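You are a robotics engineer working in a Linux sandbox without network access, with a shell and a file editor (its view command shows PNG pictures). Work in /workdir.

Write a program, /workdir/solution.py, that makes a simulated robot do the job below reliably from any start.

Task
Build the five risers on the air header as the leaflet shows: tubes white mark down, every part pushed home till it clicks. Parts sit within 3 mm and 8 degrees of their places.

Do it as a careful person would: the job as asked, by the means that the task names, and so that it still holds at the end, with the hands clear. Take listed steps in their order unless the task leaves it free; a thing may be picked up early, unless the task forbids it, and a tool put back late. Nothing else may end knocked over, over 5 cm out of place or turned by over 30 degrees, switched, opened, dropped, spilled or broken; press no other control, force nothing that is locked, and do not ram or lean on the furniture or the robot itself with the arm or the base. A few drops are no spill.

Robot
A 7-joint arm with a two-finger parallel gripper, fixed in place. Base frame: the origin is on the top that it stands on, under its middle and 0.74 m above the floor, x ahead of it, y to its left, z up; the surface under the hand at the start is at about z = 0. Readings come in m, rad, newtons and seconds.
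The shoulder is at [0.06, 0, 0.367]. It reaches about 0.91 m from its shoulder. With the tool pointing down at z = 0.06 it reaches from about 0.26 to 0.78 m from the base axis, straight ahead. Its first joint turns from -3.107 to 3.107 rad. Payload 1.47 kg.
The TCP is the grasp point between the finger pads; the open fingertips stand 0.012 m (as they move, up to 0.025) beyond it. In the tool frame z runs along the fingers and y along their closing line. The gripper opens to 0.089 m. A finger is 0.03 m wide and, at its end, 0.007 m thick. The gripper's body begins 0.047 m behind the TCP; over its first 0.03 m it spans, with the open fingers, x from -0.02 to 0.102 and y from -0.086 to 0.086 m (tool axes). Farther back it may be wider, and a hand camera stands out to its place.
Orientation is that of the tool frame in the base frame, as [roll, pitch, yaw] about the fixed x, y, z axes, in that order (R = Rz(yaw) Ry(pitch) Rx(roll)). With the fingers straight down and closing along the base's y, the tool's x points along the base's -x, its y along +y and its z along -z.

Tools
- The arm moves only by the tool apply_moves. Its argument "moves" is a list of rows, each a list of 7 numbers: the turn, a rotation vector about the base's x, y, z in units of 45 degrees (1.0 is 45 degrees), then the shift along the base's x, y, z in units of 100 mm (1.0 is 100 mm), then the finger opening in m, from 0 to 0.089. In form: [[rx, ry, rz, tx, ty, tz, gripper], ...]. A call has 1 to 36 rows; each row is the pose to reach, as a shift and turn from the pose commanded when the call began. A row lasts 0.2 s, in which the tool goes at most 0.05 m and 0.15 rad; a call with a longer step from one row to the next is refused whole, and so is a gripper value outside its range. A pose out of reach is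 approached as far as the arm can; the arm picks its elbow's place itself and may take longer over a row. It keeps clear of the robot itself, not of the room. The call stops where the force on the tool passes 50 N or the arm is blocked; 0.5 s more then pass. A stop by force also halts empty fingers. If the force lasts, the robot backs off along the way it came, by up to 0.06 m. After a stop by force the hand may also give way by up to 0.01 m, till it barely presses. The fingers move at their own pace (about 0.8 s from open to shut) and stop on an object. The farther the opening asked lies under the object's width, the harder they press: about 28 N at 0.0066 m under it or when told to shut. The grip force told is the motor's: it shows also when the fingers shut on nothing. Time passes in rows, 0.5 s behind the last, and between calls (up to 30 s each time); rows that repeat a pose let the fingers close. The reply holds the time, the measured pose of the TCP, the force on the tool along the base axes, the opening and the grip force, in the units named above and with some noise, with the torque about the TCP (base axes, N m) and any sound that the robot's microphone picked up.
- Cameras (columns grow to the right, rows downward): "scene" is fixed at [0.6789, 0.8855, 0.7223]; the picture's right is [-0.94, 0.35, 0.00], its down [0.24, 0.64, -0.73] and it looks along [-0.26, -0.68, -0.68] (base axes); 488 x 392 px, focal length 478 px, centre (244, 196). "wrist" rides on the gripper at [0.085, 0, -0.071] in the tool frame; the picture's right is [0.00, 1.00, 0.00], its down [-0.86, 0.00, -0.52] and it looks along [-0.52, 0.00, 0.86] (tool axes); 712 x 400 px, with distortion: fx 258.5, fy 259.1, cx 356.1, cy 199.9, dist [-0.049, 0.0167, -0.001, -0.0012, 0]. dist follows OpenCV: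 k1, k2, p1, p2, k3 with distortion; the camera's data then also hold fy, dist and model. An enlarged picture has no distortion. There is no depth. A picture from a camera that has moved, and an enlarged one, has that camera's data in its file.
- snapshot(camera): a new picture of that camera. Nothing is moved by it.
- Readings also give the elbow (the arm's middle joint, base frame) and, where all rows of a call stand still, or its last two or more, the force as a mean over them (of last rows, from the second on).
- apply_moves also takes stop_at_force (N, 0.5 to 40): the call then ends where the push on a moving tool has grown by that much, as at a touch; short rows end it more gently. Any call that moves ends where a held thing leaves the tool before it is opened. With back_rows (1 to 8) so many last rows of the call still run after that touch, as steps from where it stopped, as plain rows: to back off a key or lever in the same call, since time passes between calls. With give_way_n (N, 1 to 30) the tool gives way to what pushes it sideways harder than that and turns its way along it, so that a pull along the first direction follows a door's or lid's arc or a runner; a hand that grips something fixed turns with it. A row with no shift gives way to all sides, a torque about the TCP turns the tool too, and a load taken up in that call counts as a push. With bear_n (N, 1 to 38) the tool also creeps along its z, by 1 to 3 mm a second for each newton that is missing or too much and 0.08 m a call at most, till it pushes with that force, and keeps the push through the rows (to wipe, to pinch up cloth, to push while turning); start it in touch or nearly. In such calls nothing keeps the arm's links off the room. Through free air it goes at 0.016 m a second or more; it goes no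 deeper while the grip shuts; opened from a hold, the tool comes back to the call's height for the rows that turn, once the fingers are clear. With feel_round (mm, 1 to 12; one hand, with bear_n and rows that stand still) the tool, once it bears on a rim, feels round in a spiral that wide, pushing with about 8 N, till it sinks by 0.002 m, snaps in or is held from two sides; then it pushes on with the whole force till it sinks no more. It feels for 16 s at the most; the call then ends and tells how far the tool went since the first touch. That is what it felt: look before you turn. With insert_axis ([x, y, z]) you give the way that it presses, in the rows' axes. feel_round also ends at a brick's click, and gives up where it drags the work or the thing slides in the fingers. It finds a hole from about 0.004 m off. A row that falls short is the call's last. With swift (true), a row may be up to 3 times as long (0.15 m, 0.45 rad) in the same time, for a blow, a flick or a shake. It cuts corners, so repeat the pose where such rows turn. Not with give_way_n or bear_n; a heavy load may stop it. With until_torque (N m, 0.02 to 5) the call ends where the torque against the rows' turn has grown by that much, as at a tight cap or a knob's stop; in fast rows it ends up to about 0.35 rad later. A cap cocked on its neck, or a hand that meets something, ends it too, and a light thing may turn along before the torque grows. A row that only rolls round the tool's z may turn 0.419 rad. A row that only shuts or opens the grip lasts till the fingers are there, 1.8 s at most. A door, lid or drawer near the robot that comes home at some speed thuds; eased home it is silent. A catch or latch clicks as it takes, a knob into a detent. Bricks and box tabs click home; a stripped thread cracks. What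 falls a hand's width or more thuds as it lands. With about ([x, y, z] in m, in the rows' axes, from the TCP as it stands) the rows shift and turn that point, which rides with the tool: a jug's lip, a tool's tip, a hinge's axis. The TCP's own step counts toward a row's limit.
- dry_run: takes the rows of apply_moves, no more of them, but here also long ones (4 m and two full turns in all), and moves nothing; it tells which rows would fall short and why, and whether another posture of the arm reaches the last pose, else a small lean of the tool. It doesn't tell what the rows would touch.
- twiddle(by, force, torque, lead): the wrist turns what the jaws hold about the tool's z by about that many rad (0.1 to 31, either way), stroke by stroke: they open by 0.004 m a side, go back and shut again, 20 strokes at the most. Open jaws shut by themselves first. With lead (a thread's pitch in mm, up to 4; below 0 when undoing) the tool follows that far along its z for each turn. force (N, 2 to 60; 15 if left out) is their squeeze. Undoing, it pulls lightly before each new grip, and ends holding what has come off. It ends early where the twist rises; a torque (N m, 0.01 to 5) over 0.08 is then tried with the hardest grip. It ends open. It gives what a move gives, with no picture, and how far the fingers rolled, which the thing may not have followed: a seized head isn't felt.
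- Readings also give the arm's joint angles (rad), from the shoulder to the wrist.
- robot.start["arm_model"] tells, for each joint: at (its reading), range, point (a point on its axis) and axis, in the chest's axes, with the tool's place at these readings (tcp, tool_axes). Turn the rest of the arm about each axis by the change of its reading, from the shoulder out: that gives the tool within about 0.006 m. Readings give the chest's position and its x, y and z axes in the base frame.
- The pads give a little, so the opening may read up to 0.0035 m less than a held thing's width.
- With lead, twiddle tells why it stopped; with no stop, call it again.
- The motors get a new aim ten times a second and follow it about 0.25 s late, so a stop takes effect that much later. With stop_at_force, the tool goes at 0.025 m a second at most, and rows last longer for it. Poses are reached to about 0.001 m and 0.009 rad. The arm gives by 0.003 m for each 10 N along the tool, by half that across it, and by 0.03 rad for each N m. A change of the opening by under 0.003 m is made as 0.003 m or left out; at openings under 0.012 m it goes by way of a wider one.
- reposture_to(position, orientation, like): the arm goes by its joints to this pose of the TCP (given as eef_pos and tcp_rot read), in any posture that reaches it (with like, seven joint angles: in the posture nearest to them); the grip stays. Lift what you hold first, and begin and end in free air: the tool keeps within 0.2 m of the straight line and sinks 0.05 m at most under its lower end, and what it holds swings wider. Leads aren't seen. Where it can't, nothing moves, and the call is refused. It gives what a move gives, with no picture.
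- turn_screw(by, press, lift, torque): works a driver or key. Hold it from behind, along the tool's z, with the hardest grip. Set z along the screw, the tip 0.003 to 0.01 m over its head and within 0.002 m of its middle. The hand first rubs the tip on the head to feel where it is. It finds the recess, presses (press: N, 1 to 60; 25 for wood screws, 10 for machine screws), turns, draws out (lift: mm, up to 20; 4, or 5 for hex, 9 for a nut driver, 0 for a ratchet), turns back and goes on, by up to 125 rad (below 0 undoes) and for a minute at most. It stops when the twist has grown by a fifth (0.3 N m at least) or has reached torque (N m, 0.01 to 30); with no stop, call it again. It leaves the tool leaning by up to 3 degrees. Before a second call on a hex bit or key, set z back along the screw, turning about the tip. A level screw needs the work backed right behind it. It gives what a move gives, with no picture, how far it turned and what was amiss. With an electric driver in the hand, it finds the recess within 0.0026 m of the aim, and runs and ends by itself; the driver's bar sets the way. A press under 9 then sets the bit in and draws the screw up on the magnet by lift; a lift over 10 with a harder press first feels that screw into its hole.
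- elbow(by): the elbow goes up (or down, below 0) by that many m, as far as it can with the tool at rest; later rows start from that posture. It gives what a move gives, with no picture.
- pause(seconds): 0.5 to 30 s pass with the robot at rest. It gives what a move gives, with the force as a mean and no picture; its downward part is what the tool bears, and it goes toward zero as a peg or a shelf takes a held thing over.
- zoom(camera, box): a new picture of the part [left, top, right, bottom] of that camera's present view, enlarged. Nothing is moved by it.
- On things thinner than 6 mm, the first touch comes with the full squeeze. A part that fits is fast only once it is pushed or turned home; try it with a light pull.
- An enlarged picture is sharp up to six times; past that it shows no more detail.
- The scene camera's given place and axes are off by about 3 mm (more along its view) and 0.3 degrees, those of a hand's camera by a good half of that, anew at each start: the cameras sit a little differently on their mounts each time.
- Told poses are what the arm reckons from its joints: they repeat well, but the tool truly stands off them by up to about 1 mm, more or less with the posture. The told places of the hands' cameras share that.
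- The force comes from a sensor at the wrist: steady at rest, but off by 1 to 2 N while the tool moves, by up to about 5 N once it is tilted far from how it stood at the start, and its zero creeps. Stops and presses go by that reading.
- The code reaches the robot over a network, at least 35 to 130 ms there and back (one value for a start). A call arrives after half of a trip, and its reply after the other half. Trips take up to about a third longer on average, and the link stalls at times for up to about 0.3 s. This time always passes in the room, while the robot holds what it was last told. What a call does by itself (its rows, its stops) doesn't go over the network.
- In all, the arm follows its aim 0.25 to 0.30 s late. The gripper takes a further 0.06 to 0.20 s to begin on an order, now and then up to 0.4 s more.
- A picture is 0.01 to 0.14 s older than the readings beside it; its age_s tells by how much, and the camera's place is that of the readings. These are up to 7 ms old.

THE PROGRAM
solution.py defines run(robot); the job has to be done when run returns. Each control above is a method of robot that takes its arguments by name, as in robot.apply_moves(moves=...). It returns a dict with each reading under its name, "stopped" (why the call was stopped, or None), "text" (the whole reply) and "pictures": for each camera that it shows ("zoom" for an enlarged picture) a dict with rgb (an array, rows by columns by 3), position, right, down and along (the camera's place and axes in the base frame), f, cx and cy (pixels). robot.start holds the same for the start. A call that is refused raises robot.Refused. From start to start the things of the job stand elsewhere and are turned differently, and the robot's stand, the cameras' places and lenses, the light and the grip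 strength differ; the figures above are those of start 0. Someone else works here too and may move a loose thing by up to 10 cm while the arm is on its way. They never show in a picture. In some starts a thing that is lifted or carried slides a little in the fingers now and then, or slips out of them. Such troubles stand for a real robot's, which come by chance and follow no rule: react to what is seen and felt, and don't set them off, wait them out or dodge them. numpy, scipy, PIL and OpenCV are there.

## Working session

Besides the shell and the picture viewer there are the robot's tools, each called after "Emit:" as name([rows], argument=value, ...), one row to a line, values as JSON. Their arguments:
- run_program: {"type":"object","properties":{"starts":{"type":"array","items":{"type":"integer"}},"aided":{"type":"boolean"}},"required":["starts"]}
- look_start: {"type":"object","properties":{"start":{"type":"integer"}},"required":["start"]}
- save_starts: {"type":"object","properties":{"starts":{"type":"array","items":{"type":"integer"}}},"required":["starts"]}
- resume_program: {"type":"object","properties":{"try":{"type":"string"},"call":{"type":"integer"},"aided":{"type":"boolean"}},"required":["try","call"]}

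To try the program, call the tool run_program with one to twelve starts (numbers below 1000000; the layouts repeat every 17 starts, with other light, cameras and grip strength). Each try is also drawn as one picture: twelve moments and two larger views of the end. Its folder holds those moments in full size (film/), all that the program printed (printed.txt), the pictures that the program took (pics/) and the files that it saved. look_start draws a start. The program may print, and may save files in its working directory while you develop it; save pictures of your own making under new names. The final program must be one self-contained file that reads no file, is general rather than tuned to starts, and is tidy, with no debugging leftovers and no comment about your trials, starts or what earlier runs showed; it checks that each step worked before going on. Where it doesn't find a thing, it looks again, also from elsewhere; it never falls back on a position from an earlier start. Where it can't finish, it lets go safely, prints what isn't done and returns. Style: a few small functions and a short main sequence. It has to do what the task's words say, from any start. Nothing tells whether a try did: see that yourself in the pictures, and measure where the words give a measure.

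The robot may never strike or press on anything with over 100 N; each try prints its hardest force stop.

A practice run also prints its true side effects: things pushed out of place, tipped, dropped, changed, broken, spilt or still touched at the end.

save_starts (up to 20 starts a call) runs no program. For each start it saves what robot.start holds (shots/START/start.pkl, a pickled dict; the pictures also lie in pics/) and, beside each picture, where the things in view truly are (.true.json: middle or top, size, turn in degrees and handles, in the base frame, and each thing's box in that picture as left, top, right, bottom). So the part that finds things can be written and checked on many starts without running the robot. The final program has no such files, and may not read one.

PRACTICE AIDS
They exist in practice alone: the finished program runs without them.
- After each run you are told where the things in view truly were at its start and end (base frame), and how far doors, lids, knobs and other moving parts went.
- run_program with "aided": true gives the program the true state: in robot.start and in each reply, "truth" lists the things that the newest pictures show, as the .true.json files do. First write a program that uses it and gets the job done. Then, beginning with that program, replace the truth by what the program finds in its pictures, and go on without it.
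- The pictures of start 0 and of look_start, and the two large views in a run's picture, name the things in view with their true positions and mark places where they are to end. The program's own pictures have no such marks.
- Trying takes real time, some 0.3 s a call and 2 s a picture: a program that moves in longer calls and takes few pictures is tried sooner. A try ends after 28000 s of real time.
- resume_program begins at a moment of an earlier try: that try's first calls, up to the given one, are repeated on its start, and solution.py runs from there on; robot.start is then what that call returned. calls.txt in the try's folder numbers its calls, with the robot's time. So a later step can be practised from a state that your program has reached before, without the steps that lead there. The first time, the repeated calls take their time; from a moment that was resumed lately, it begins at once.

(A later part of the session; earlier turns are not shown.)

```bash
cd /workdir; grep -n "REFUSED\|TRACE\|SETBACK\|go for\|== " runs/049_start5012/log.txt | grep -B3 -A1 "REFUSED\|TRACE\|SETBACK" | cut -c1-330 | awk '!seen[substr($0,index($0," ")+9)]++' | head -50; echo; grep -B9 "could not be gripped" runs/049_start5009/log.txt | cut -c1-220; grep -c leant runs/049*/log.txt
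```

```text
97: 232 249   go for long tube at [ 811.2 -250.6   43.9] b30 sk0 t30 r0 cost 2.5 jaws [12.7 22.7]
114: 258 281 == P1 green valve
115: 258 281   go for green valve at [ 125.1 -210.5   20.1] b-90 sk0 t0 r-0 cost 9.9 jaws [20.8 30.8]
116: 262 287   REFUSED stand_off from [-2.1   0.59  1.28  2.79  1.38 -0.85  2.13] to [-2.45  0.99  1.5   2.88  1.67 -1.    2.27] [ 131.8 -190.2   98.1] it found no way there; nothing moved
117: 262 287   REFUSED stand_off from [-2.1   0.59  1.28  2.79  1.38 -0.85  2.13] to [-2.29  0.82  1.41  2.83  1.53 -0.95  2.18] [ 140.8 -246.5  100.9] it found no way there; nothing moved
118: 262 287   REFUSED stand_off from [-2.1   0.59  1.28  2.79  1.38 -0.85  2.13] to [-2.21  0.74  1.36  2.8   1.45 -0.93  2.14] [ 150.7 -276.   108.6] it found no way there; nothing moved
120: 262 287   TRACE FAILED at [-2.096  0.592  1.283  2.789  1.379 -0.846  2.131] goal [-2.452  0.992  1.502  2.878  1.675 -0.996  2.265] 3 None
122: 262 287   REFUSED stand_off from [-2.1   0.59  1.28  2.79  1.38 -0.85  2.13] to [-2.27  0.79  1.39  2.83  1.53 -0.92  2.2 ] [ 140.  -245.9   99.4] it found no way there; nothing moved
123: 262 287   REFUSED stand_off from [-2.1   0.59  1.28  2.79  1.38 -0.85  2.13] to [-2.18  0.69  1.34  2.81  1.45 -0.88  2.16] [ 150.  -275.6  107.4] it found no way there; nothing moved
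125: 262 287   TRACE FAILED at [-2.096  0.592  1.283  2.789  1.379 -0.846  2.131] goal [-2.452  0.992  1.502  2.878  1.675 -0.996  2.265] 2 None
136: 262 287 SETBACK in add_part the arm would not take the way planned
138: 263 287   go for green valve at [ 125.1 -210.5   20.1] b-90 sk0 t0 r-0 cost 8.8 jaws [20.8 30.8]
139: 263 288   REFUSED stand_off from [-2.09  0.59  1.28  2.79  1.38 -0.84  2.12] to [-2.45  0.99  1.5   2.88  1.67 -1.    2.27] [ 131.8 -190.2   98.1] it found no way there; nothing moved
140: 263 288   REFUSED stand_off from [-2.09  0.59  1.28  2.79  1.38 -0.84  2.12] to [-2.27  0.79  1.39  2.83  1.53 -0.92  2.19] [ 140.  -245.8   99.3] it found no way there; nothing moved
141: 263 288   REFUSED stand_off from [-2.09  0.59  1.28  2.79  1.38 -0.84  2.12] to [-2.18  0.69  1.34  2.81  1.46 -0.88  2.16] [ 149.9 -275.5  107.2] it found no way there; nothing moved
143: 263 288   TRACE FAILED at [-2.094  0.592  1.281  2.786  1.384 -0.845  2.124] goal [-2.452  0.992  1.502  2.878  1.675 -0.996  2.265] 2 None
229: 270 291 == P5 white valve
--
341: 459 488   go for short tube at [ 771.3 -205.6   30.9] b30 sk0 t30 r-0 cost 2.2 jaws [12.7 22.7]
362: 489 522   go for green valve at [ 125.1 -210.5   20.1] b-90 sk0 t0 r-0 cost 9.6 jaws [20.8 30.8]
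367: 500 534   REFUSED carry from [ 0.72 -0.58 -1.53  2.91  1.52 -0.44  2.22] to [ 0.72 -0.28 -1.38  2.89  1.13 -0.22  2.2 ] [ 292.5 -246.5  138.6] it found no way there; nothing moved
383: 546 564 == P1 short tube
444: 638 664   go for short tube at [ 811.4 -160.6   30.9] b30 sk0 t30 r-0 cost 2.3 jaws [12.7 22.7]
462: 667 699 == P5 silencer
463: 667 699   go for silencer at [ 362.8 -297.5    9.8] b75 sk0 t20 r0 cost 3.7 jaws [20.8 30.8]
469: 681 715 SETBACK in add_part the part slipped out of the fingers
474: 697 743   go for silencer at [408.6 -73.5   9.8] b90 sk0 t5 r0 cost 4.2 jaws [20.8 30.8]
495: 738 784 == P2 coupler
496: 739 784   go for coupler at [ 436.  -235.3   11.9] b75 sk0 t20 r0 cost 5.5 jaws [19.4 29.4]

runs/049_start5009/log.txt:0
runs/049_start5010/log.txt:0
runs/049_start5012/log.txt:0
```

```bash
cd /workdir && cp tmp/solution_048.py solution.py && md5sum solution.py && cat src/*.py | md5sum && wc -l solution.py src/*.py && ls
```

```text
939b849f810cc809e83176b0611d7174  solution.py
939b849f810cc809e83176b0611d7174  -
  1845 solution.py
   161 src/10_geo.py
   240 src/20_arm.py
   119 src/30_things.py
   125 src/40_robot.py
   113 src/50_view.py
   142 src/55_fit.py
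   192 src/58_find.py
   198 src/60_plan.py
   208 src/65_shop.py
   347 src/70_job.py
  3690 total
__pycache__
dev
mk.sh
pics
runs
shots
solution.py
src
start0
survey
tmp
```

```bash
cd /workdir && sed -n 1,420p solution.py
```

```text
"""Builds the five risers of the leaflet on the air header.

The bench is found in the scene picture and measured with the wrist camera. Each part is then looked at,
picked, checked in the hand, set on its riser and pressed until it clicks. Poses are 4 x 4 matrices in the
base frame; a part's own frame has its origin at the end that goes down and its z along its axis.
"""
import collections
import contextlib
import functools
import itertools
import warnings

import cv2
import numpy as np
from numpy.linalg import inv, norm
from scipy.spatial.transform import Rotation

warnings.filterwarnings('ignore', 'Gimbal lock')
MM = 0.001
X, Y, Z = np.eye(3)
RANDOM = np.random.default_rng(0)


class Setback(Exception):
    """A step did not work; it may work after a new look."""


# ---------------------------------------------------------------- poses and solids

def unit(v):
    return v / (norm(v, axis=-1, keepdims=True) + 1e-12)


def shift(v):
    v = np.asarray(v, float)
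    pose = np.tile(np.eye(4), v.shape[:-1] + (1, 1))
    pose[..., :3, 3] = v
    return pose


def turn(axis, angle):
    k = np.zeros((4, 4))
    k[:3, :3] = np.cross(np.eye(3), axis)
    angle = np.asarray(angle, float)[..., None, None]
    return np.eye(4) + np.sin(angle) * k + (1 - np.cos(angle)) * (k @ k)


def frame(origin, rotation):
    pose = shift(origin)
    pose[..., :3, :3] = rotation
    return pose


def twist(v):
    """The pose for a shift v[:3] and a rotation vector v[3:]."""
    return frame(v[..., :3], Rotation.from_rotvec(v[..., 3:]).as_matrix())


def between(a, b):
    """Shift and rotation vector, in base axes, that take pose a to pose b."""
    rotation = b[..., :3, :3] @ np.swapaxes(a[..., :3, :3], -1, -2)
    return np.concatenate([b[..., :3, 3] - a[..., :3, 3], Rotation.from_matrix(rotation).as_rotvec()], -1)


def is_near(a, b, length, angle):
    step = between(a, b)
    return norm(step[:3]) < length and norm(step[3:]) < angle


def apply(pose, points):
    return points @ np.swapaxes(pose[..., :3, :3], -1, -2) + pose[..., None, :3, 3]


def circle(count):
    return np.arange(count) * 2 * np.pi / count


OTHER, BLUE, RED, GREEN, GOLD, DARK, PALE, UNSEEN = range(8)
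STEEL, BORE, BRASS = 7, 8, 9
SOLID = np.dtype([('pose', float, (4, 4)), ('half', float, 3), ('round', bool), ('colour', int)])
NOTHING = np.zeros(0, SOLID)


def box(x0, x1, y0, y1, z0, z1):
    """A box from its bounds in mm."""
    low, high = MM * np.array([(x0, y0, z0), (x1, y1, z1)])
    return np.array([(shift((low + high) / 2), (high - low) / 2, False, OTHER)], SOLID)


def rod(z0, z1, radius, colour=OTHER, x=0, y=0):
    """A cylinder along z, in mm."""
    middle, half = MM * np.array([(x, y, (z0 + z1) / 2), (radius, radius, (z1 - z0) / 2)])
    return np.array([(shift(middle), half, True, colour)], SOLID)


def join(*solids):
    return np.concatenate(solids)


def moved(pose, solids):
    solids = solids.copy()
    solids['pose'] = pose @ solids['pose']
    return solids


def local(solids, points, weight=1):
    """The x, y and z of n points (directions, with weight 0) in each of m solids' frames, as m x n arrays."""
    back = inv(solids['pose']).astype(np.float32)
    points = points.astype(np.float32).T
    return [back[:, i, :3] @ points + weight * back[:, i, 3:] for i in range(3)]


def distances(solids, points):
    """Signed distances from each solid (rows) to each point (columns)."""
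    x, y, z = local(solids, points)
    half, is_round = solids['half'].astype(np.float32), solids['round'][:, None]
    a = np.where(is_round, np.sqrt(x * x + y * y), np.abs(x)) - half[:, 0:1]
    b = np.where(is_round, a * 0 - 1, np.abs(y) - half[:, 1:2])
    c = np.abs(z) - half[:, 2:3]
    outside = np.sqrt(sum(np.maximum(d, 0) ** 2 for d in (a, b, c)))
    return outside + np.minimum(np.maximum(np.maximum(a, b), c), 0)


def clearance(solids, poses, balls, horizon=0.03):
    """For each pose, the least gap between the solids and the balls (x, y, z, radius) that ride with it."""
    middle = balls[:, :3].mean(0, keepdims=True)
    reach = (norm(balls[:, :3] - middle, axis=1) + balls[:, 3]).max()
    flat = poses.reshape(-1, 4, 4)
    gaps = np.full(len(flat), horizon)
    for i in range(0, len(flat), 100):
        near = distances(solids, apply(flat[i:i + 100], middle)[:, 0]) < reach + horizon
        which = i + np.flatnonzero(near.any(0))
        if len(which):
            gap = distances(solids[near.any(1)], apply(flat[which], balls[:, :3]).reshape(-1, 3)).min(0)
            gaps[which] = np.minimum(horizon, (gap.reshape(len(which), -1) - balls[:, 3]).min(1))
    return gaps.reshape(poses.shape[:-2])


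def cast(rods, eyes, rays):
    """Range to, and colour of, the first cylinder that each ray meets."""
    (x, y, z), (u, v, w) = local(rods, eyes), local(rods, rays, 0)
    radius, half = rods['half'].astype(np.float32).T[::2, :, None]
    flat = u * u + v * v + 1e-12
    middle = -(x * u + y * v) / flat
    room = (radius ** 2 - (x + middle * u) ** 2 - (y + middle * v) ** 2) / flat
    width, w = np.sqrt(np.maximum(room, 0)), np.where(np.abs(w) < 1e-6, np.float32(1e-6), w)
    enter = np.maximum(middle - width, -z / w - half / np.abs(w))
    leave = np.minimum(middle + width, -z / w + half / np.abs(w))
    enter[(room < 0) | (enter > leave)] = np.inf
    depth = enter.min(0)
    return depth, np.where(np.isfinite(depth), rods['colour'][enter.argmin(0)], OTHER)


def hull_points(solids):
    """Points round both ends of each solid."""
    ring = np.c_[np.cos(circle(16)), np.sin(circle(16))]
    square = ring / np.abs(ring).max(1, keepdims=True)
    ends = [np.r_[np.c_[shape, -np.ones(16)], np.c_[shape, np.ones(16)]] for shape in (square, ring)]
    return apply(solids['pose'], np.array(ends)[solids['round'].astype(int)] * solids['half'][:, None])


# ---------------------------------------------------------------- the arm's shape and kinematics

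SHOULDER, UPPER_ARM = np.array([0.06, 0, 0.367]), np.array([0.0525, 0, 0.293])
FOREARM, WRIST = np.array([-0.0775, 0, 0.3425]), np.array([-0.076, 0, 0.2468])
FULL_STRETCH, HALF_TURN = 0.646, turn(Z, np.pi)
LOW = np.array([-2.9, -1.9, -2.9, 0.6, -2.85, -1.4, -2.85])
HIGH = np.array([2.9, 1.9, 2.9, 2.9, 2.85, 2.4, 2.85])
LINK_BALLS = [(link, MM * np.array(balls)) for link, balls in {
    1: [(0, 0, 180, 50)],
    2: [(-52, 0, -100, 50), (-30, 55, -70, 44), (0, 55, 0, 48), (0, 10, 0, 50), (0, -30, 0, 50)],
    3: [(0, -70, 0, 48), (-35, -68, 42, 44), (-70, -65, 85, 44), (-77, 0, 105, 48), (-77, 0, 150, 46)],
    4: [(0, 0, -150, 44), (0, -28, -118, 40), (0, -55, -85, 38), (0, -55, -42, 40), (0, -55, 0, 42)],
    5: [(0, -15, 0, 44), (0, 40, 0, 44), (-38, 32, 0, 42), (-76, 25, 0, 42), (-76, 0, -5, 45), (-76, 0, 30, 45),
        (-76, 0, 62, 45), (-76, 0, 92, 45)]}.items()]
STAND = join(box(-140, 139, -130, 213, 65, 101), rod(0, 66, 113), rod(100, 425, 62, x=60),
             rod(100, 1400, 35, x=-90, y=170))
PAD_LENGTH, PAD_HALF_WIDTH, FULL_OPENING = 0.038, 0.0155, 0.089


def fingertip(opening):
    """How far the fingertips stand beyond the TCP."""
    return np.sqrt(0.055 ** 2 - (opening / 2 - 0.009) ** 2) - 0.030


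def finger_balls(opening):
    """Balls that fill both fingers up to their knuckles."""
    finger = [(x, y, 0, 0) for x in (-15.5, 0, 15.5) for y in (0, 7)]
    finger += [(x, 3.5, -3.5, 3.5) for x in (-12, -6, 0, 6, 12)]
    finger += [(x, 3.5, z, 3.5) for x in (-12, 12) for z in (-10, -17, -25, -34)]
    finger += [(x, 7, z, 7) for x in (-6, 6) for z in (-14, -23, -32)]
    finger += [(x, 9, -44, 9) for x in (-7, 7)]
    finger = MM * np.array(finger) + (0, opening / 2, fingertip(opening), 0)
    return np.r_[finger, finger * (1, -1, 1, 1)]


def hand_shape(opening):
    """Boxes round what the wrist camera sees of the hand."""
    near, tip = opening / 2 / MM, fingertip(opening) / MM
    finger = join(box(-16, 16, near, near + 14, tip - 40, tip), box(-16, 16, near - 6, near + 20, tip - 54, tip - 36),
                  box(-14, 14, 20, near + 42, -60, tip - 45))
    return join(finger, moved(HALF_TURN, finger), box(-24, 24, -52, 52, -70, -46))


def palm_balls(opening):
    """Balls that fill the finger linkage, the gripper's body and the camera."""
    wide = np.interp(opening, (0.012, 0.030, 0.089), (58, 65, 86))
    side = [(0, wide - 10, z, 13) for z in (-50, -68)] + [(0, (wide + opening / MM / 2) / 2, -35, 13)]
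    side += [(x, y, -56, 12) for x in (-13, 14) for y in (0, 21, 42)] + [(0, 0, -56, 12), (0, 22, -56, 12)]
    side += [(0, y, -80, 29) for y in (0, 28)] + [(x, 24, z, 31) for x in (-12, 3) for z in (-112, -138)]
    side += [(-48, 8, z, 18) for z in (-87, -108)]
    side += [(91, 0, -84, 23), (68, 0, -97, 12), (48, 0, -108, 12)]
    side = MM * np.array(side)
    return np.unique(np.r_[side, side * (1, -1, 1, 1)], axis=0)


def links(q):
    """Frames of the six links and of the tool, for joint angles q[..., 7]."""
    frames, pose = [], shift(SHOULDER)
    for joint, offset in enumerate((0 * Z, 0 * Z, UPPER_ARM, 0 * Z, 0 * Z, 0 * Z, 0 * Z)):
        before = {4: FOREARM, 6: WRIST}.get(joint, 0 * Z)
        pose = pose @ shift(before) @ turn((Z, Y)[joint % 2], q[..., joint]) @ shift(offset)
        frames.append(pose)
    return frames[:6] + [pose @ HALF_TURN]


def jacobian(frames):
    tool = frames[6][..., :3, 3]
    pivots = [frames[i][..., :3, 3] for i in (0, 1, 1, 3, 4, 5, 6)]
    axes = [frames[i][..., :3, (2, 1)[i % 2]] for i in range(7)]
    return np.stack([np.concatenate([np.cross(a, tool - p), a], -1) for a, p in zip(axes, pivots)], -1)


def allowed(q):
    return ((q > LOW) & (q < HIGH)).all(-1)


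def postures(pose, count=40):
    """Joint angles that reach a tool pose, one set for each of many angles of the last joint."""
    def about(axis, angle):
        return turn(axis, angle)[..., :3, :3]

    def within(rotation, v):
        return np.einsum('nji,nj->ni', rotation, v)

    q7, branch = np.repeat(np.linspace(LOW[6], HIGH[6], count), 2), np.tile([1, -1], count)
    hand = (pose @ HALF_TURN)[:3, :3] @ about(Z, -q7)
    span = pose[:3, 3] - hand @ WRIST - SHOULDER
    bend = ((span ** 2).sum(1) - UPPER_ARM @ UPPER_ARM - FOREARM @ FOREARM) / 2
    with np.errstate(invalid='ignore'):
        q4 = np.arccos(unit(UPPER_ARM) @ unit(FOREARM)) + np.arccos(bend / norm(UPPER_ARM) / norm(FOREARM))
        seen4, seen6 = about(Y, -q4) @ UPPER_ARM + FOREARM, within(hand, span)
        q6 = branch * np.arccos(seen4[:, 2] / np.hypot(seen6[:, 0], seen6[:, 2])) - np.arctan2(seen6[:, 0], seen6[:, 2])
    q6 = (q6 + np.pi) % (2 * np.pi) - np.pi
    wrist = hand @ about(Y, -q6)
    seen5 = within(wrist, span)
    q5 = np.arctan2(-seen5[:, 1] / seen4[:, 0], seen5[:, 0] / seen4[:, 0])
    arm = wrist @ about(Z, -q5) @ about(Y, -q4)
    q = [np.c_[np.arctan2(s * arm[:, 1, 2], s * arm[:, 0, 2]), s * np.arccos(np.clip(arm[:, 2, 2], -1, 1)),
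               np.arctan2(s * arm[:, 2, 1], -s * arm[:, 2, 0]), q4, q5, q6, q7] for s in (1, -1)]
    q = np.concatenate(q)
    return q[allowed(q)]


def follow(q, pose):
    """Where the joints go when the tool moves straight to a nearby pose, and whether they can follow."""
    start = q
    for _ in range(4):
        frames = links(q)
        j, error = jacobian(frames), between(frames[6], pose)
        jt = np.swapaxes(j, -1, -2)
        q = q + (jt @ np.linalg.solve(j @ jt + 1e-5 * np.eye(6), error[..., None]))[..., 0]
    good = (np.abs(error).max(-1) < 0.002) & (np.abs(q - start).max(-1) < 0.6) & allowed(q)
    return q, good


def self_clearance(frames):
    """Least gap between the hand and the upper arm."""
    hand = apply(frames[6], MM * np.array([(0, 0, -20), (0, 0, -100), (70, 0, -85)]))
    upper = apply(frames[1], MM * np.array([(0, 50, 0), (0, 30, 120), (0, 0, 200), (50, 0, 290)]))
    return norm(hand[..., None, :] - upper[..., None, :, :], axis=-1).min((-1, -2)) - 0.13


def arm_clearance(solids, frames, shape=LINK_BALLS):
    """Least gap between the solids and the balls that ride with each link."""
    return np.min([clearance(solids, frames[link], balls) for link, balls in shape], 0)


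def hand_clearance(solids, poses, opening):
    fingers, palm = (clearance(solids, poses, balls(opening)) for balls in (finger_balls, palm_balls))
    return np.minimum(fingers, palm - 0.003)


def awkwardness(q):
    """A cost that prefers a high elbow, a bent wrist and joints away from their limits."""
    near_limit = np.maximum(0, 0.5 - np.minimum(q - LOW, HIGH - q)).sum(-1)
    elbow = links(q)[2][..., 2, 3]
    return (4 * (0.66 - elbow) + 2 * near_limit + 0.5 * np.clip(0.4 - q[..., 5], 0, 1)
            + 0.6 * np.maximum(0, np.abs(q[..., 0]) - 1.5) + 1.5 * np.clip(-q[..., 1] - 0.5, 0, 1))


def reach(solids, path, now):
    """The best joint angles for each of a few nearby tool poses, and their cost; None if there are none.

    The robot may settle for a posture close to the one asked for, so those should have room as well.
    """
    q = postures(path[0])
    track = [q]
    for pose in path[1:]:
        if len(q):
            q, good = follow(track[-1], pose)
            track = [earlier[good] for earlier in track + [q]]
            q = track[-1]
    if not len(q):
        return None
    track = np.stack(track, 1)
    gap = np.minimum(arm_clearance(solids, links(track)), self_clearance(links(track))).clip(max=0.03).min(1)
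    cramped = np.where(np.abs(q[:, None] - q).max(-1) < 0.45, np.maximum(0, 0.004 - gap), 0).max(1)
    cost = awkwardness(track).max(1) + 0.12 * np.abs(track[:, 0] - now).sum(1) + 30 * (0.03 - gap) + 80 * cramped
    best = np.argmin(np.where(gap > 0.008, cost, np.inf))
    return (track[best], cost[best]) if gap[best] > 0.008 else None


class Passage:
    """The room for the arm, as balls that ride with its links, on its way between two postures."""

    def __init__(self, solids, shape, start, goal):
        self.shape, self.ends = shape, np.array([start, goal])
        nearest = np.min([(distances(solids, apply(links(q)[link], balls[:, :3])) - balls[:, 3]).min(1)
                          for q in self.ends for link, balls in shape], 0)
        ranks = np.digitize(nearest, (-0.004, 0.002, 0.01, 0.025))
        self.groups = [solids[ranks == rank] for rank in set(ranks)]
        self.least = np.minimum(self.gaps(self.ends) - 0.001, 0.7 * self.gaps(self.ends))

    def gaps(self, q):
        """The gaps to the arm itself and to the solids, which are grouped by how near they are at the ends."""
        frames = links(q)
        to_solids = [arm_clearance(group, frames, self.shape) for group in self.groups]
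        return np.stack([self_clearance(frames), *to_solids], -1)

    def free_part(self, a, b):
        """The farthest point towards b that a leads to; a gap that is narrow at an end must widen from there."""
        q = np.linspace(a, b, 2 + int(norm(b - a) / 0.035))
        from_ends = norm(q[:, None] - self.ends, axis=-1, keepdims=True)
        needed = np.minimum(0.02, (self.least + from_ends * np.maximum(0.02, -5 * self.least)).min(1))
        for i in range(0, len(q), 24):
            blocked = np.flatnonzero((self.gaps(q[i:i + 24]) < needed[i:i + 24]).any(1))
            if len(blocked):
                return q[max(0, i + blocked[0] - 3)]
        return b

    def is_free(self, *corners):
        return all(np.array_equal(self.free_part(a, b), b) for a, b in zip(corners, corners[1:]))

    def grow(self, tree, target):
        branch = min(tree, key=lambda nodes: norm(nodes[-1] - target))
        tree.append(branch + [self.free_part(branch[-1], target)])
        return tree[-1][-1]

    def route(self):
        """Corners of a free joint-space path: straight if possible, else from two random trees."""
        start, goal = self.ends
        if self.is_free(start, goal):
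            return [start, goal]
        trees = [[start]], [[goal]]
        for attempt in range(500):
            near = start + RANDOM.random() * (goal - start) + RANDOM.normal(size=7) * min(1, 0.25 + 0.01 * attempt)
            near[1] *= RANDOM.uniform(0.3, 1)
            reached = self.grow(trees[attempt % 2], np.clip(near, LOW, HIGH))
            if np.array_equal(self.grow(trees[1 - attempt % 2], reached), reached):
                nodes, path, i = trees[0][-1] + trees[1][-1][-2::-1], [start], 0
                while i < len(nodes) - 1:
                    i = next(k for k in range(len(nodes) - 1, i, -1) if k == i + 1 or self.is_free(nodes[i], nodes[k]))
                    path.append(nodes[i])
                return path
        raise Setback('no free way for the arm')

    def low_route(self):
        """A route for carrying, bent bit by bit so that the hand stays low and near the straight line."""
        corners, (first, last) = self.route(), links(self.ends)[6][:, :2, 3]
        path = [q for a, b in zip(corners, corners[1:])
                for q in np.linspace(a, b, 2 + int(norm(b - a) / 0.6))[:-1]] + corners[-1:]

        def cost(a, b):
            hand = links(np.linspace(a, b, 7)[1::2])[6][..., :3, 3]
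            share = np.clip((hand[..., :2] - first) @ unit(last - first), 0, norm(last - first))
            aside = norm(hand[..., :2] - first - share[..., None] * unit(last - first), axis=-1)
            length = norm(b - a, axis=-1)
            return length * (0.12 * length + (np.maximum(0.09, hand[..., 2]) + np.maximum(0.04, aside)).mean(0))

        for spread, i in itertools.product(np.linspace(0.12, 0.04, 14), range(1, len(path) - 1)):
            before, after = path[i - 1], path[i + 1]
            tried = np.clip(path[i] + spread * RANDOM.normal(size=(150, 7)) * RANDOM.random((150, 1)), LOW, HIGH)
            tried[0] = path[i]
            costs = cost(before, tried) + cost(tried, after)
            tried = tried[np.argsort(costs)[:min(20, (costs < costs[0] - 0.0005).sum())]]
            roomy = tried[self.gaps(tried).min(1) > 0.02][:2] if len(tried) else []
            path[i] = next((q for q in roomy if self.is_free(before, q, after)), path[i])
        return path


# ---------------------------------------------------------------- the workplace and the parts

def collar(length=None):
    """The blue push-in end of a fitting: its lower one, or the upper one of a fitting of that length."""
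    end = join(rod(0.6, 2.4, 10.25, BLUE), rod(0, 3, 9.65, BLUE), rod(-0.02, 1, 6.3, BORE), rod(3, 5, 9.3, STEEL))
    return end if length is None else moved(shift(length * MM * Z) @ turn(X, np.pi), end)


def tube(length):
    return join(rod(0.8, 16, 6.35, BLUE), rod(16, 18, 6.35, PALE), rod(18, length - 0.8, 6.35, BLUE),
                rod(0, length, 5.6, BLUE), rod(-0.02, length + 0.02, 4.2, BORE))


def sideways(height, *rods):
    """Rods that stand out to the front of a fitting."""
    return moved(shift(height * MM * Z) @ turn(X, np.pi / 2), join(*rods))


class Kind:
```

```bash
cd /workdir && cat src/40_robot.py src/60_plan.py
```

```text
# ---------------------------------------------------------------- moving the robot

class Arm:
    """The robot's controls, with poses as matrices."""

    def __init__(self, robot):
        self.robot, self.clicks, self.opening, self.load = robot, 0, FULL_OPENING, None
        self.note(robot.start)
        pictures = robot.start['pictures']
        self.sizes = {camera: np.array(picture['rgb'].shape[1::-1]) for camera, picture in pictures.items()}
        self.focal = pictures['wrist']['f']
        self.camera = inv(self.pose) @ camera_pose(pictures['wrist'])

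    def note(self, reply):
        """Takes in a reply; the part in the hand, if any, moves along."""
        pose = frame(reply['eef_pos'], Rotation.from_euler('xyz', reply['tcp_rot']).as_matrix())
        if self.load:
            self.load.pose = pose @ inv(self.pose) @ self.load.pose
        self.reply, self.q, self.pose = reply, np.array(reply['joint angles']), pose
        self.clicks += any('heard' in line and 'snap' in line for line in reply['text'].splitlines())
        if self.load and (reply['opening'] < 0.005 or 'left the tool' in (reply['stopped'] or '')):
            self.load = None
            raise Setback('the part slipped out of the fingers')
        return reply

    def nudge(self, step, rest=0, pace=0.04, **options):
        """Shifts and turns the tool by step, in rows of at most pace, and rests there for some rows."""
        count = int(np.ceil(max(1e-6, norm(step[:3]) / pace, norm(step[3:]) / 0.14)))
        shares = np.minimum(1, np.arange(1, count + rest + 1) / count)
        rows = [[*(share * step[3:] * 4 / np.pi).tolist(), *(share * step[:3] * 10).tolist(), float(self.opening)]
                for share in shares]
        return self.note(self.robot.apply_moves(moves=rows, **options))

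    def move(self, pose, **options):
        return self.nudge(between(self.pose, pose), **options)

    def grip(self, opening):
        self.opening = min(opening, FULL_OPENING)
        return self.nudge(np.zeros(6))['opening']

    def force(self):
        return np.array(self.nudge(np.zeros(6), rest=1)['mean force'])

    def swing(self, q, pose):
        position, angles = pose[:3, 3].tolist(), Rotation.from_matrix(pose[:3, :3]).as_euler('xyz').tolist()
        reply = self.note(self.robot.reposture_to(position=position, orientation=angles, like=q.tolist()))
        if reply['stopped']:
            raise Setback(reply['stopped'])

    def trace(self, corners, pose):
        """Follows a joint-space path in short swings; False if the arm refuses or strays from it."""
        for a, b in zip(corners, corners[1:]):
            done, stride = 0, 1 / max(1, np.ceil(np.abs(b - a).max() / 0.6))
            while done < 1:
                for share in np.minimum(1, done + stride * np.array([1.0001, 0.5, 0.25, 1.3])):
                    q = a + share * (b - a)
                    try:
                        self.swing(q, pose if b is corners[-1] and share == 1 else links(q)[6])
                        break
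                    except self.robot.Refused:
                        continue
                else:
                    return False
                done = share
                if np.abs(links(self.q)[3] - links(q)[3]).max() > 0.12:
                    return False
        return True

    def travel(self, solids, q, pose):
        """Takes the arm and its load round the solids to a posture, and lets it come to rest."""
        opening = self.reply['opening']
        shape = LINK_BALLS + [(6, finger_balls(opening)), (6, palm_balls(opening) + (0, 0, 0, 0.003))]
        shape += [(6, self.load.skin(self.pose))] if self.load else []
        for _ in range(4):
            passage = Passage(join(solids, CLUTTER), shape, self.q, q)
            corners = passage.low_route() if self.load else passage.route()
            if self.trace(corners, pose) or is_near(self.pose, pose, 0.004, 0.02):
                return self.nudge(np.zeros(6))
        raise Setback('the arm would not take the way planned')

    def picture(self, camera, middle, zoom):
        """An enlarged picture round a point, given as shares of the camera's width and height."""
        half = 0.5 / zoom
        middle = np.clip(middle, half, 1 - half)
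        bounds = np.r_[middle - half, middle + half] * np.tile(self.sizes[camera] - 0.01, 2)
        picture = self.robot.zoom(camera=camera, box=np.maximum(bounds, 0).tolist())['pictures']['zoom']
        view = View(picture, self.pose @ self.camera if camera == 'wrist' else camera_pose(picture))
        view.explain(moved(self.pose, hand_shape(self.reply['opening'])), 0)
        return view

    def close_up(self, point, width):
        """A wrist picture that spans about width at a point."""
        x, y, z = apply(inv(self.pose @ self.camera), point[None])[0]
        size = self.sizes['wrist']
        zoom = np.clip(size[1] * z / self.focal / width, 1, 6)
        return self.picture('wrist', 0.5 + self.focal * np.array([x, y]) / z / size, zoom)

    def panorama(self):
        """All that the wrist camera sees, in four enlarged pictures."""
        return [self.picture('wrist', np.array(middle), 2) for middle in itertools.product((0.25, 0.75), repeat=2)]

    def overlook(self, solids, point, distance, lean, earlier=()):
        """Takes the wrist camera to look at a point, in as different a way from earlier tool poses as is easy."""
        poses = np.array([shift(point) @ turn(Z, side) @ turn(Y, tilt) @ turn(Z, roll - side) @ turn(X, np.pi)
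                          @ shift(-distance * Z) @ inv(self.camera)
                          for tilt in (lean, lean + 0.35) for side in circle(8) for roll in circle(8)])
        eyes = (poses @ self.camera)[:, :3, 3]
        sight = shift(point + np.linspace(0.3, 1, 12)[:, None, None] * (eyes - point))
        poses = poses[(clearance(solids, sight, np.zeros((1, 4))).min(0) > 0.012)
                      & (hand_clearance(solids, poses, self.opening) > 0.02)]
        options = []
        for pose in poses[RANDOM.permutation(len(poses))]:
            found = reach(solids, [pose], self.q)
            if found:
                steps = [between(other @ self.camera, pose @ self.camera) for other in earlier]
                novelty = min([min(1.6, norm(step[3:])) + 8 * norm(step[:3]) for step in steps], default=0)
                aslant = norm((pose @ self.camera)[:2, 2])
                options.append((found[1] - 1.5 * novelty + 2 * aslant, found[0][0], pose))
            if len(options) == 40:
                break
        if not options:
            raise Setback('no place to look from')
        self.travel(solids, *min(options, key=lambda option: option[0])[1:])


# ---------------------------------------------------------------- planning grasps

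BACK = shift(-0.06 * Z)
DOWNWARD = turn(X, np.pi)
PITCHES, ROLLS = np.radians(np.arange(0, 181, 15)), 24


def pad_lines(width, pitch):
    """Ways for the pads to cross a rod along z at a pitch, from its +x side.

    Each is a tool pose, the lowest and highest points of the rod that the pads cover, and a cost.
    """
    sin, cos, tip, heights = np.sin(pitch), np.cos(pitch), fingertip(width), np.arange(-0.06, 0.06, 0.0005)
    slant = PAD_HALF_WIDTH * abs(cos)
    for bite in (0.0045, 0.007, slant + 0.010 * sin, max(0.013, 2 * slant * min(1, 1.5 * sin))):
        aside = slant + tip * sin - bite
        across, along = -aside * cos - heights * sin, aside * sin - heights * cos
        covered = heights[(np.abs(across) < PAD_HALF_WIDTH) & (along < tip) & (along > tip - PAD_LENGTH)]
        yield shift(aside * X) @ turn(Y, pitch) @ DOWNWARD, covered[0], covered[-1], 120 * max(0, 0.010 - bite)


def blindness(grasps):
    """A cost for grasps in which the camera sees the part end on."""
    return (grasps[..., 2, :3] @ unit(Z - X)) ** 4


@functools.cache
def firm_grasps(kind):
    """Groups of grasps square to a round stretch: (shut and open width), tool poses in the part's frame, costs."""
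    laps, groups = MM * np.array([7.5, 9, 10.5, 12, 15, 18, 22, 27, 33]), []
    for (low, high, width), pitch in itertools.product(kind.grips, PITCHES):
        options = [(shift(height * Z) @ pose, min(high, height + last) - max(low, height + first), cost)
                   for pose, first, last, cost in pad_lines(width, pitch)
                   for height in np.r_[high - laps - first, low + laps - last]]
        poses, contacts, costs = (np.array(column) for column in zip(*options))
        good = (contacts > 0.007) & (hand_clearance(kind.body, poses, width + 0.001) > 0)
        poses, costs = poses[good], (costs + 100 * np.maximum(0, 0.018 - contacts))[good]
        if good.any():
            groups += [((width, width + 0.010), side, costs + blindness(side)) for side in (poses, poses @ HALF_TURN)]
    return groups


def stance_costs(solids, tools, jaws, soft=False):
    """How ill each tool pose suits for gripping; where the hand has no room it is infinite, or if soft, steep."""
    wrists = (tools @ shift(-WRIST[2] * Z))[..., :3, 3]
    gaps, room = np.full((2,) + tools.shape[:-2], -0.02)
    along = ((wrists - SHOULDER) * tools[..., :3, 2]).sum(-1)
    stretch = np.hypot(along, norm(np.cross(wrists - SHOULDER, tools[..., :3, 2]), axis=-1) + WRIST[0])
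    near = (wrists[..., 2] > 0.07) & (stretch < FULL_STRETCH + 0.03 * soft)
    gaps[near] = clearance(solids, tools[near], np.r_[finger_balls(jaws[0]), finger_balls(jaws[1])])
    near = gaps > (-0.006 if soft else 0.0012)
    room[near] = clearance(solids, tools[near], palm_balls(jaws[1]))
    outward = (tools[..., :3, 3] - SHOULDER) * (1, 1, 0)
    easy = unit(unit(outward) * np.clip(norm(outward, axis=-1, keepdims=True) / 0.3 - 1.6, -0.3, 1.5) - Z)
    costs = 1 - (tools[..., :3, 2] * easy).sum(-1) + 300 * np.maximum(0, 0.004 - gaps) + 60 * np.maximum(0, 0.02 - room)
    if soft:
        lacking = [0.0025 - gaps, 0.0065 - room, 0.2 * (stretch + 0.004 - FULL_STRETCH)]
        return costs + 3000 * np.maximum(0, lacking).sum(0)
    return np.where(room > 0.005, costs, np.inf)


def rolls_of(part):
    """Turns about a part's axis in even steps, from the one that brings its x uppermost."""
    return turn(Z, np.arctan2(part.pose[2, 1], part.pose[2, 0]) + circle(ROLLS))


def rated_grasps(kind, jaws, by_ends, figures, side):
    """Grasps, and their costs, for rows of roll, skew, pitch, station on the axis, and offsets on the tool's axes."""
    roll, skew, pitch, station, across, offset, bite = np.moveaxis(figures, -1, 0)
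    grasps = (kind.middle @ turn(Z, roll) @ shift(station[..., None] * Z) @ turn(X, skew + side)
              @ turn(Y, np.pi / 2 + pitch) @ DOWNWARD
              @ shift(np.stack([across, offset, bite + 0.014 - fingertip(jaws[0])], -1)))
    askew = max(by_ends * kind.length / 2, kind.radius) * np.abs(grasps[..., 2, 2] * np.sin(skew))
    depth = np.minimum(PAD_HALF_WIDTH - np.abs(across), bite + 0.014 - askew)
    squeeze = np.maximum(0, 0.003 - hand_clearance(kind.body, grasps, jaws[1]))
    return grasps, (2 + 3 * np.abs(np.sin(2 * skew)) + 40 * np.abs(station) + 120 * np.maximum(0, 0.010 - depth)
                    + 3000 * np.maximum(0, 0.004 - depth) + 1500 * squeeze + blindness(grasps))


def rough_group(solids, part, jaws, by_ends):
    """Grasps from a random search; they may be shallow or askew, but serve to fetch a part from an awkward place."""
    kind, rated = part.kind, functools.partial(rated_grasps, part.kind, jaws, by_ends)

    def total(figures, side):
        grasps, costs = rated(figures, side)
        return costs + stance_costs(solids, part.pose @ rolls_of(part)[0] @ grasps, jaws, soft=True)

    bounds = np.array([np.pi, 0.5, np.pi / 2, (kind.length / 2 - 0.005) * (not by_ends), 0.0115, 0.003, 0.010])
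    figures, sides = bounds * RANDOM.uniform(-1, 1, (3000, 7)), np.pi * (RANDOM.integers(2, size=3000) + by_ends / 2)
    best = np.argsort(total(figures, sides))[:12]
    figures, sides = figures[best], sides[best]
    for spread in 0.85 ** np.arange(14):
        steps = spread * RANDOM.normal(size=(30, 12, 7)) * (0.15, 0.15, 0.2, 0.006, 0.004, 0.001, 0.003)
        tried = np.r_[figures[None], np.clip(figures + steps, -bounds, bounds)]
        figures = tried[total(tried, sides).argmin(0), np.arange(12)]
    figures[:, 0] -= np.round(figures[:, 0] * ROLLS / 2 / np.pi) * 2 * np.pi / ROLLS
    grasps, costs = rated(figures, sides)
    return jaws, grasps[costs < 8], costs[costs < 8]


def rough_grasps(solids, part):
    """Groups of grasps on the flanks and on the ends of a part."""
    solids, kind = join(solids, moved(part.pose, part.kind.handle)), part.kind
    return [rough_group(solids, part, (shut, min(FULL_OPENING, shut + spare)), by_ends)
            for by_ends, shut in enumerate((2 * kind.radius, kind.length)) for spare in (0.007, 0.011)]


def lifted(tool, pose):
    """The tool's pose once the part at a pose is clear: straight up if it stands, else also back along the fingers."""
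    return shift(0.05 * Z) @ tool if abs(pose[2, 2]) > 0.9 else shift(0.025 * Z) @ tool @ BACK


def has_room(solids, tool, other, opening):
    """Whether the hand can shift from one pose to another."""
    return hand_clearance(solids, shift(np.linspace(0, (other - tool)[:3, 3], 7)) @ tool, opening).min() > 0.001


def best_stance(solids, poses, grasp, costs, jaws, now):
    """Cost, index and postures (backed off, there, lifted) for the part's pose that suits the arm best; or None."""
    found = []
    for i in np.argsort(costs):
        if len(found) == 3 or not np.isfinite(costs[i]):
            break
        tool = poses[i] @ grasp
        path = [tool @ BACK, tool, lifted(tool, poses[i])]
        way = reach(solids, path, now)
        if way and has_room(solids, tool, path[0], jaws[1]) and has_room(solids, tool, path[2], jaws[0]):
            found.append((costs[i] + way[1], i, way[0]))
    return min(found, key=lambda stance: stance[0], default=None)


Plan = collections.namedtuple('Plan', 'cost part jaws grasp pick_q place place_q')


def plan_move(solids, part, groups, goals, now):
    """The best Plan to bring a part to one of the goals, which are its poses as held from its +x side; or None."""
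    rolls, around = rolls_of(part), join(solids, moved(part.pose, part.kind.handle))
    options, plans = [], []
    for jaws, grasps, costs in groups:
        picks = stance_costs(around, part.pose @ rolls @ grasps[:, None], jaws)
        some = np.flatnonzero(np.isfinite(picks).any(1))
        some = some[np.argsort(costs[some] + picks[some].min(1))[:20]]
        places = stance_costs(solids, goals @ grasps[some, None], jaws)
        totals = costs[some] + picks[some].min(1) + places.min(1)
        options += [(totals[i], costs[some[i]], jaws, grasps[some[i]], picks[some[i]], places[i])
                    for i in np.argsort(totals)[:3]]
    for total, cost, jaws, grasp, picks, places in sorted(options, key=lambda option: option[0]):
        if len(plans) == 8 or not np.isfinite(total):
            break
        pick = best_stance(around, part.pose @ rolls, grasp, picks, jaws, now)
        place = pick and best_stance(solids, goals, grasp, places, jaws, pick[2][2])
        if place:
            plans.append(Plan(cost + pick[0] + place[0], part, jaws, rolls[pick[1]] @ grasp, pick[2][0],
                              goals[place[1]] @ grasp, place[2][2]))
    return min(plans, key=lambda plan: plan.cost, default=None)


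def plan_twist(solids, part, angle, now):
    """A Plan to take a seated part from above, with its handle in view, and turn it about its axis; or None."""
    width, plans = 2 * part.kind.radius, []
    for grasp in turn(Z, circle(12)) @ shift((part.kind.length - 0.011 + fingertip(width)) * Z) @ DOWNWARD:
        path = part.pose @ turn(Z, np.linspace(0, angle, 9)) @ grasp
        way = reach(solids, [path[0] @ BACK, *path, path[-1] @ BACK], now)
        if way and hand_clearance(solids, path, width + 0.010).min() > 0.003:
            plans.append(Plan(way[1] + grasp[1, 0], part, (width, width + 0.010), grasp, way[0][0], None, None))
    return min(plans, key=lambda plan: plan.cost, default=None)


def above_table(solids):
    return solids[solids['pose'][:, 2, 3] > -0.05]


def open_ways(solids, part):
    """The few shifts that take a part farthest from other things; lengthwise is best, as it then cannot roll."""
    ways = 0.05 * turn(Z, np.arctan2(part.pose[1, 2], part.pose[0, 2]) + circle(16))[:, :3, 0]
    axis = apply(part.pose, np.outer(np.linspace(0, 1, 5), part.kind.length * Z))
    swept = axis + np.linspace(0.2, 1, 5)[:, None, None] * ways[:, None, None]
    room = distances(above_table(solids), swept.reshape(-1, 3)).min(0).reshape(len(ways), -1).clip(max=0.05)
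    farther = np.maximum(0.6, norm((part.middle + ways - SHOULDER)[:, :2], axis=1))
    lengthwise = (np.arange(16) % 8 == 0) & (room.min(1) > 0.6 * part.kind.radius) & (farther < 0.75)
    lengthwise &= RANDOM.random() < 0.8
    return ways[np.argsort(0.3 * farther - room.min(1) - room.mean(1) - lengthwise)[:6]]


def plan_drag(solids, part, now):
    """A posture, a tool pose with the shut fingertips just over a part, and a shift towards open table; or None."""
    station, side, tilt, offset = RANDOM.uniform(-1, 1, (4, 1500)) * [[0.3 * part.kind.length], [np.pi], [1.2], [0.005]]
    over = part.middle + station[:, None] * part.pose[:3, 2] + 0.1 * Z
    tops = over - cast(moved(part.pose, part.kind.hull), over, 0 * over - Z)[0][:, None] * Z
    tips = np.c_[0.013 * np.sign(tilt), offset, 0 * tilt + fingertip(0)]
    tools = shift(tops + 0.008 * Z) @ turn(Z, side) @ turn(Y, tilt) @ DOWNWARD @ shift(-tips)
    for way in open_ways(solids, part):
        costs = sum(stance_costs(solids, shift(share * way - 0.008 * Z) @ tools, (0, 0)) for share in (0, 0.5, 1))
        stance = best_stance(solids, tools, np.eye(4), costs + 100 * np.abs(offset), (0, 0), now)
        if stance:
            return stance[2][0], tools[stance[1]], way
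```

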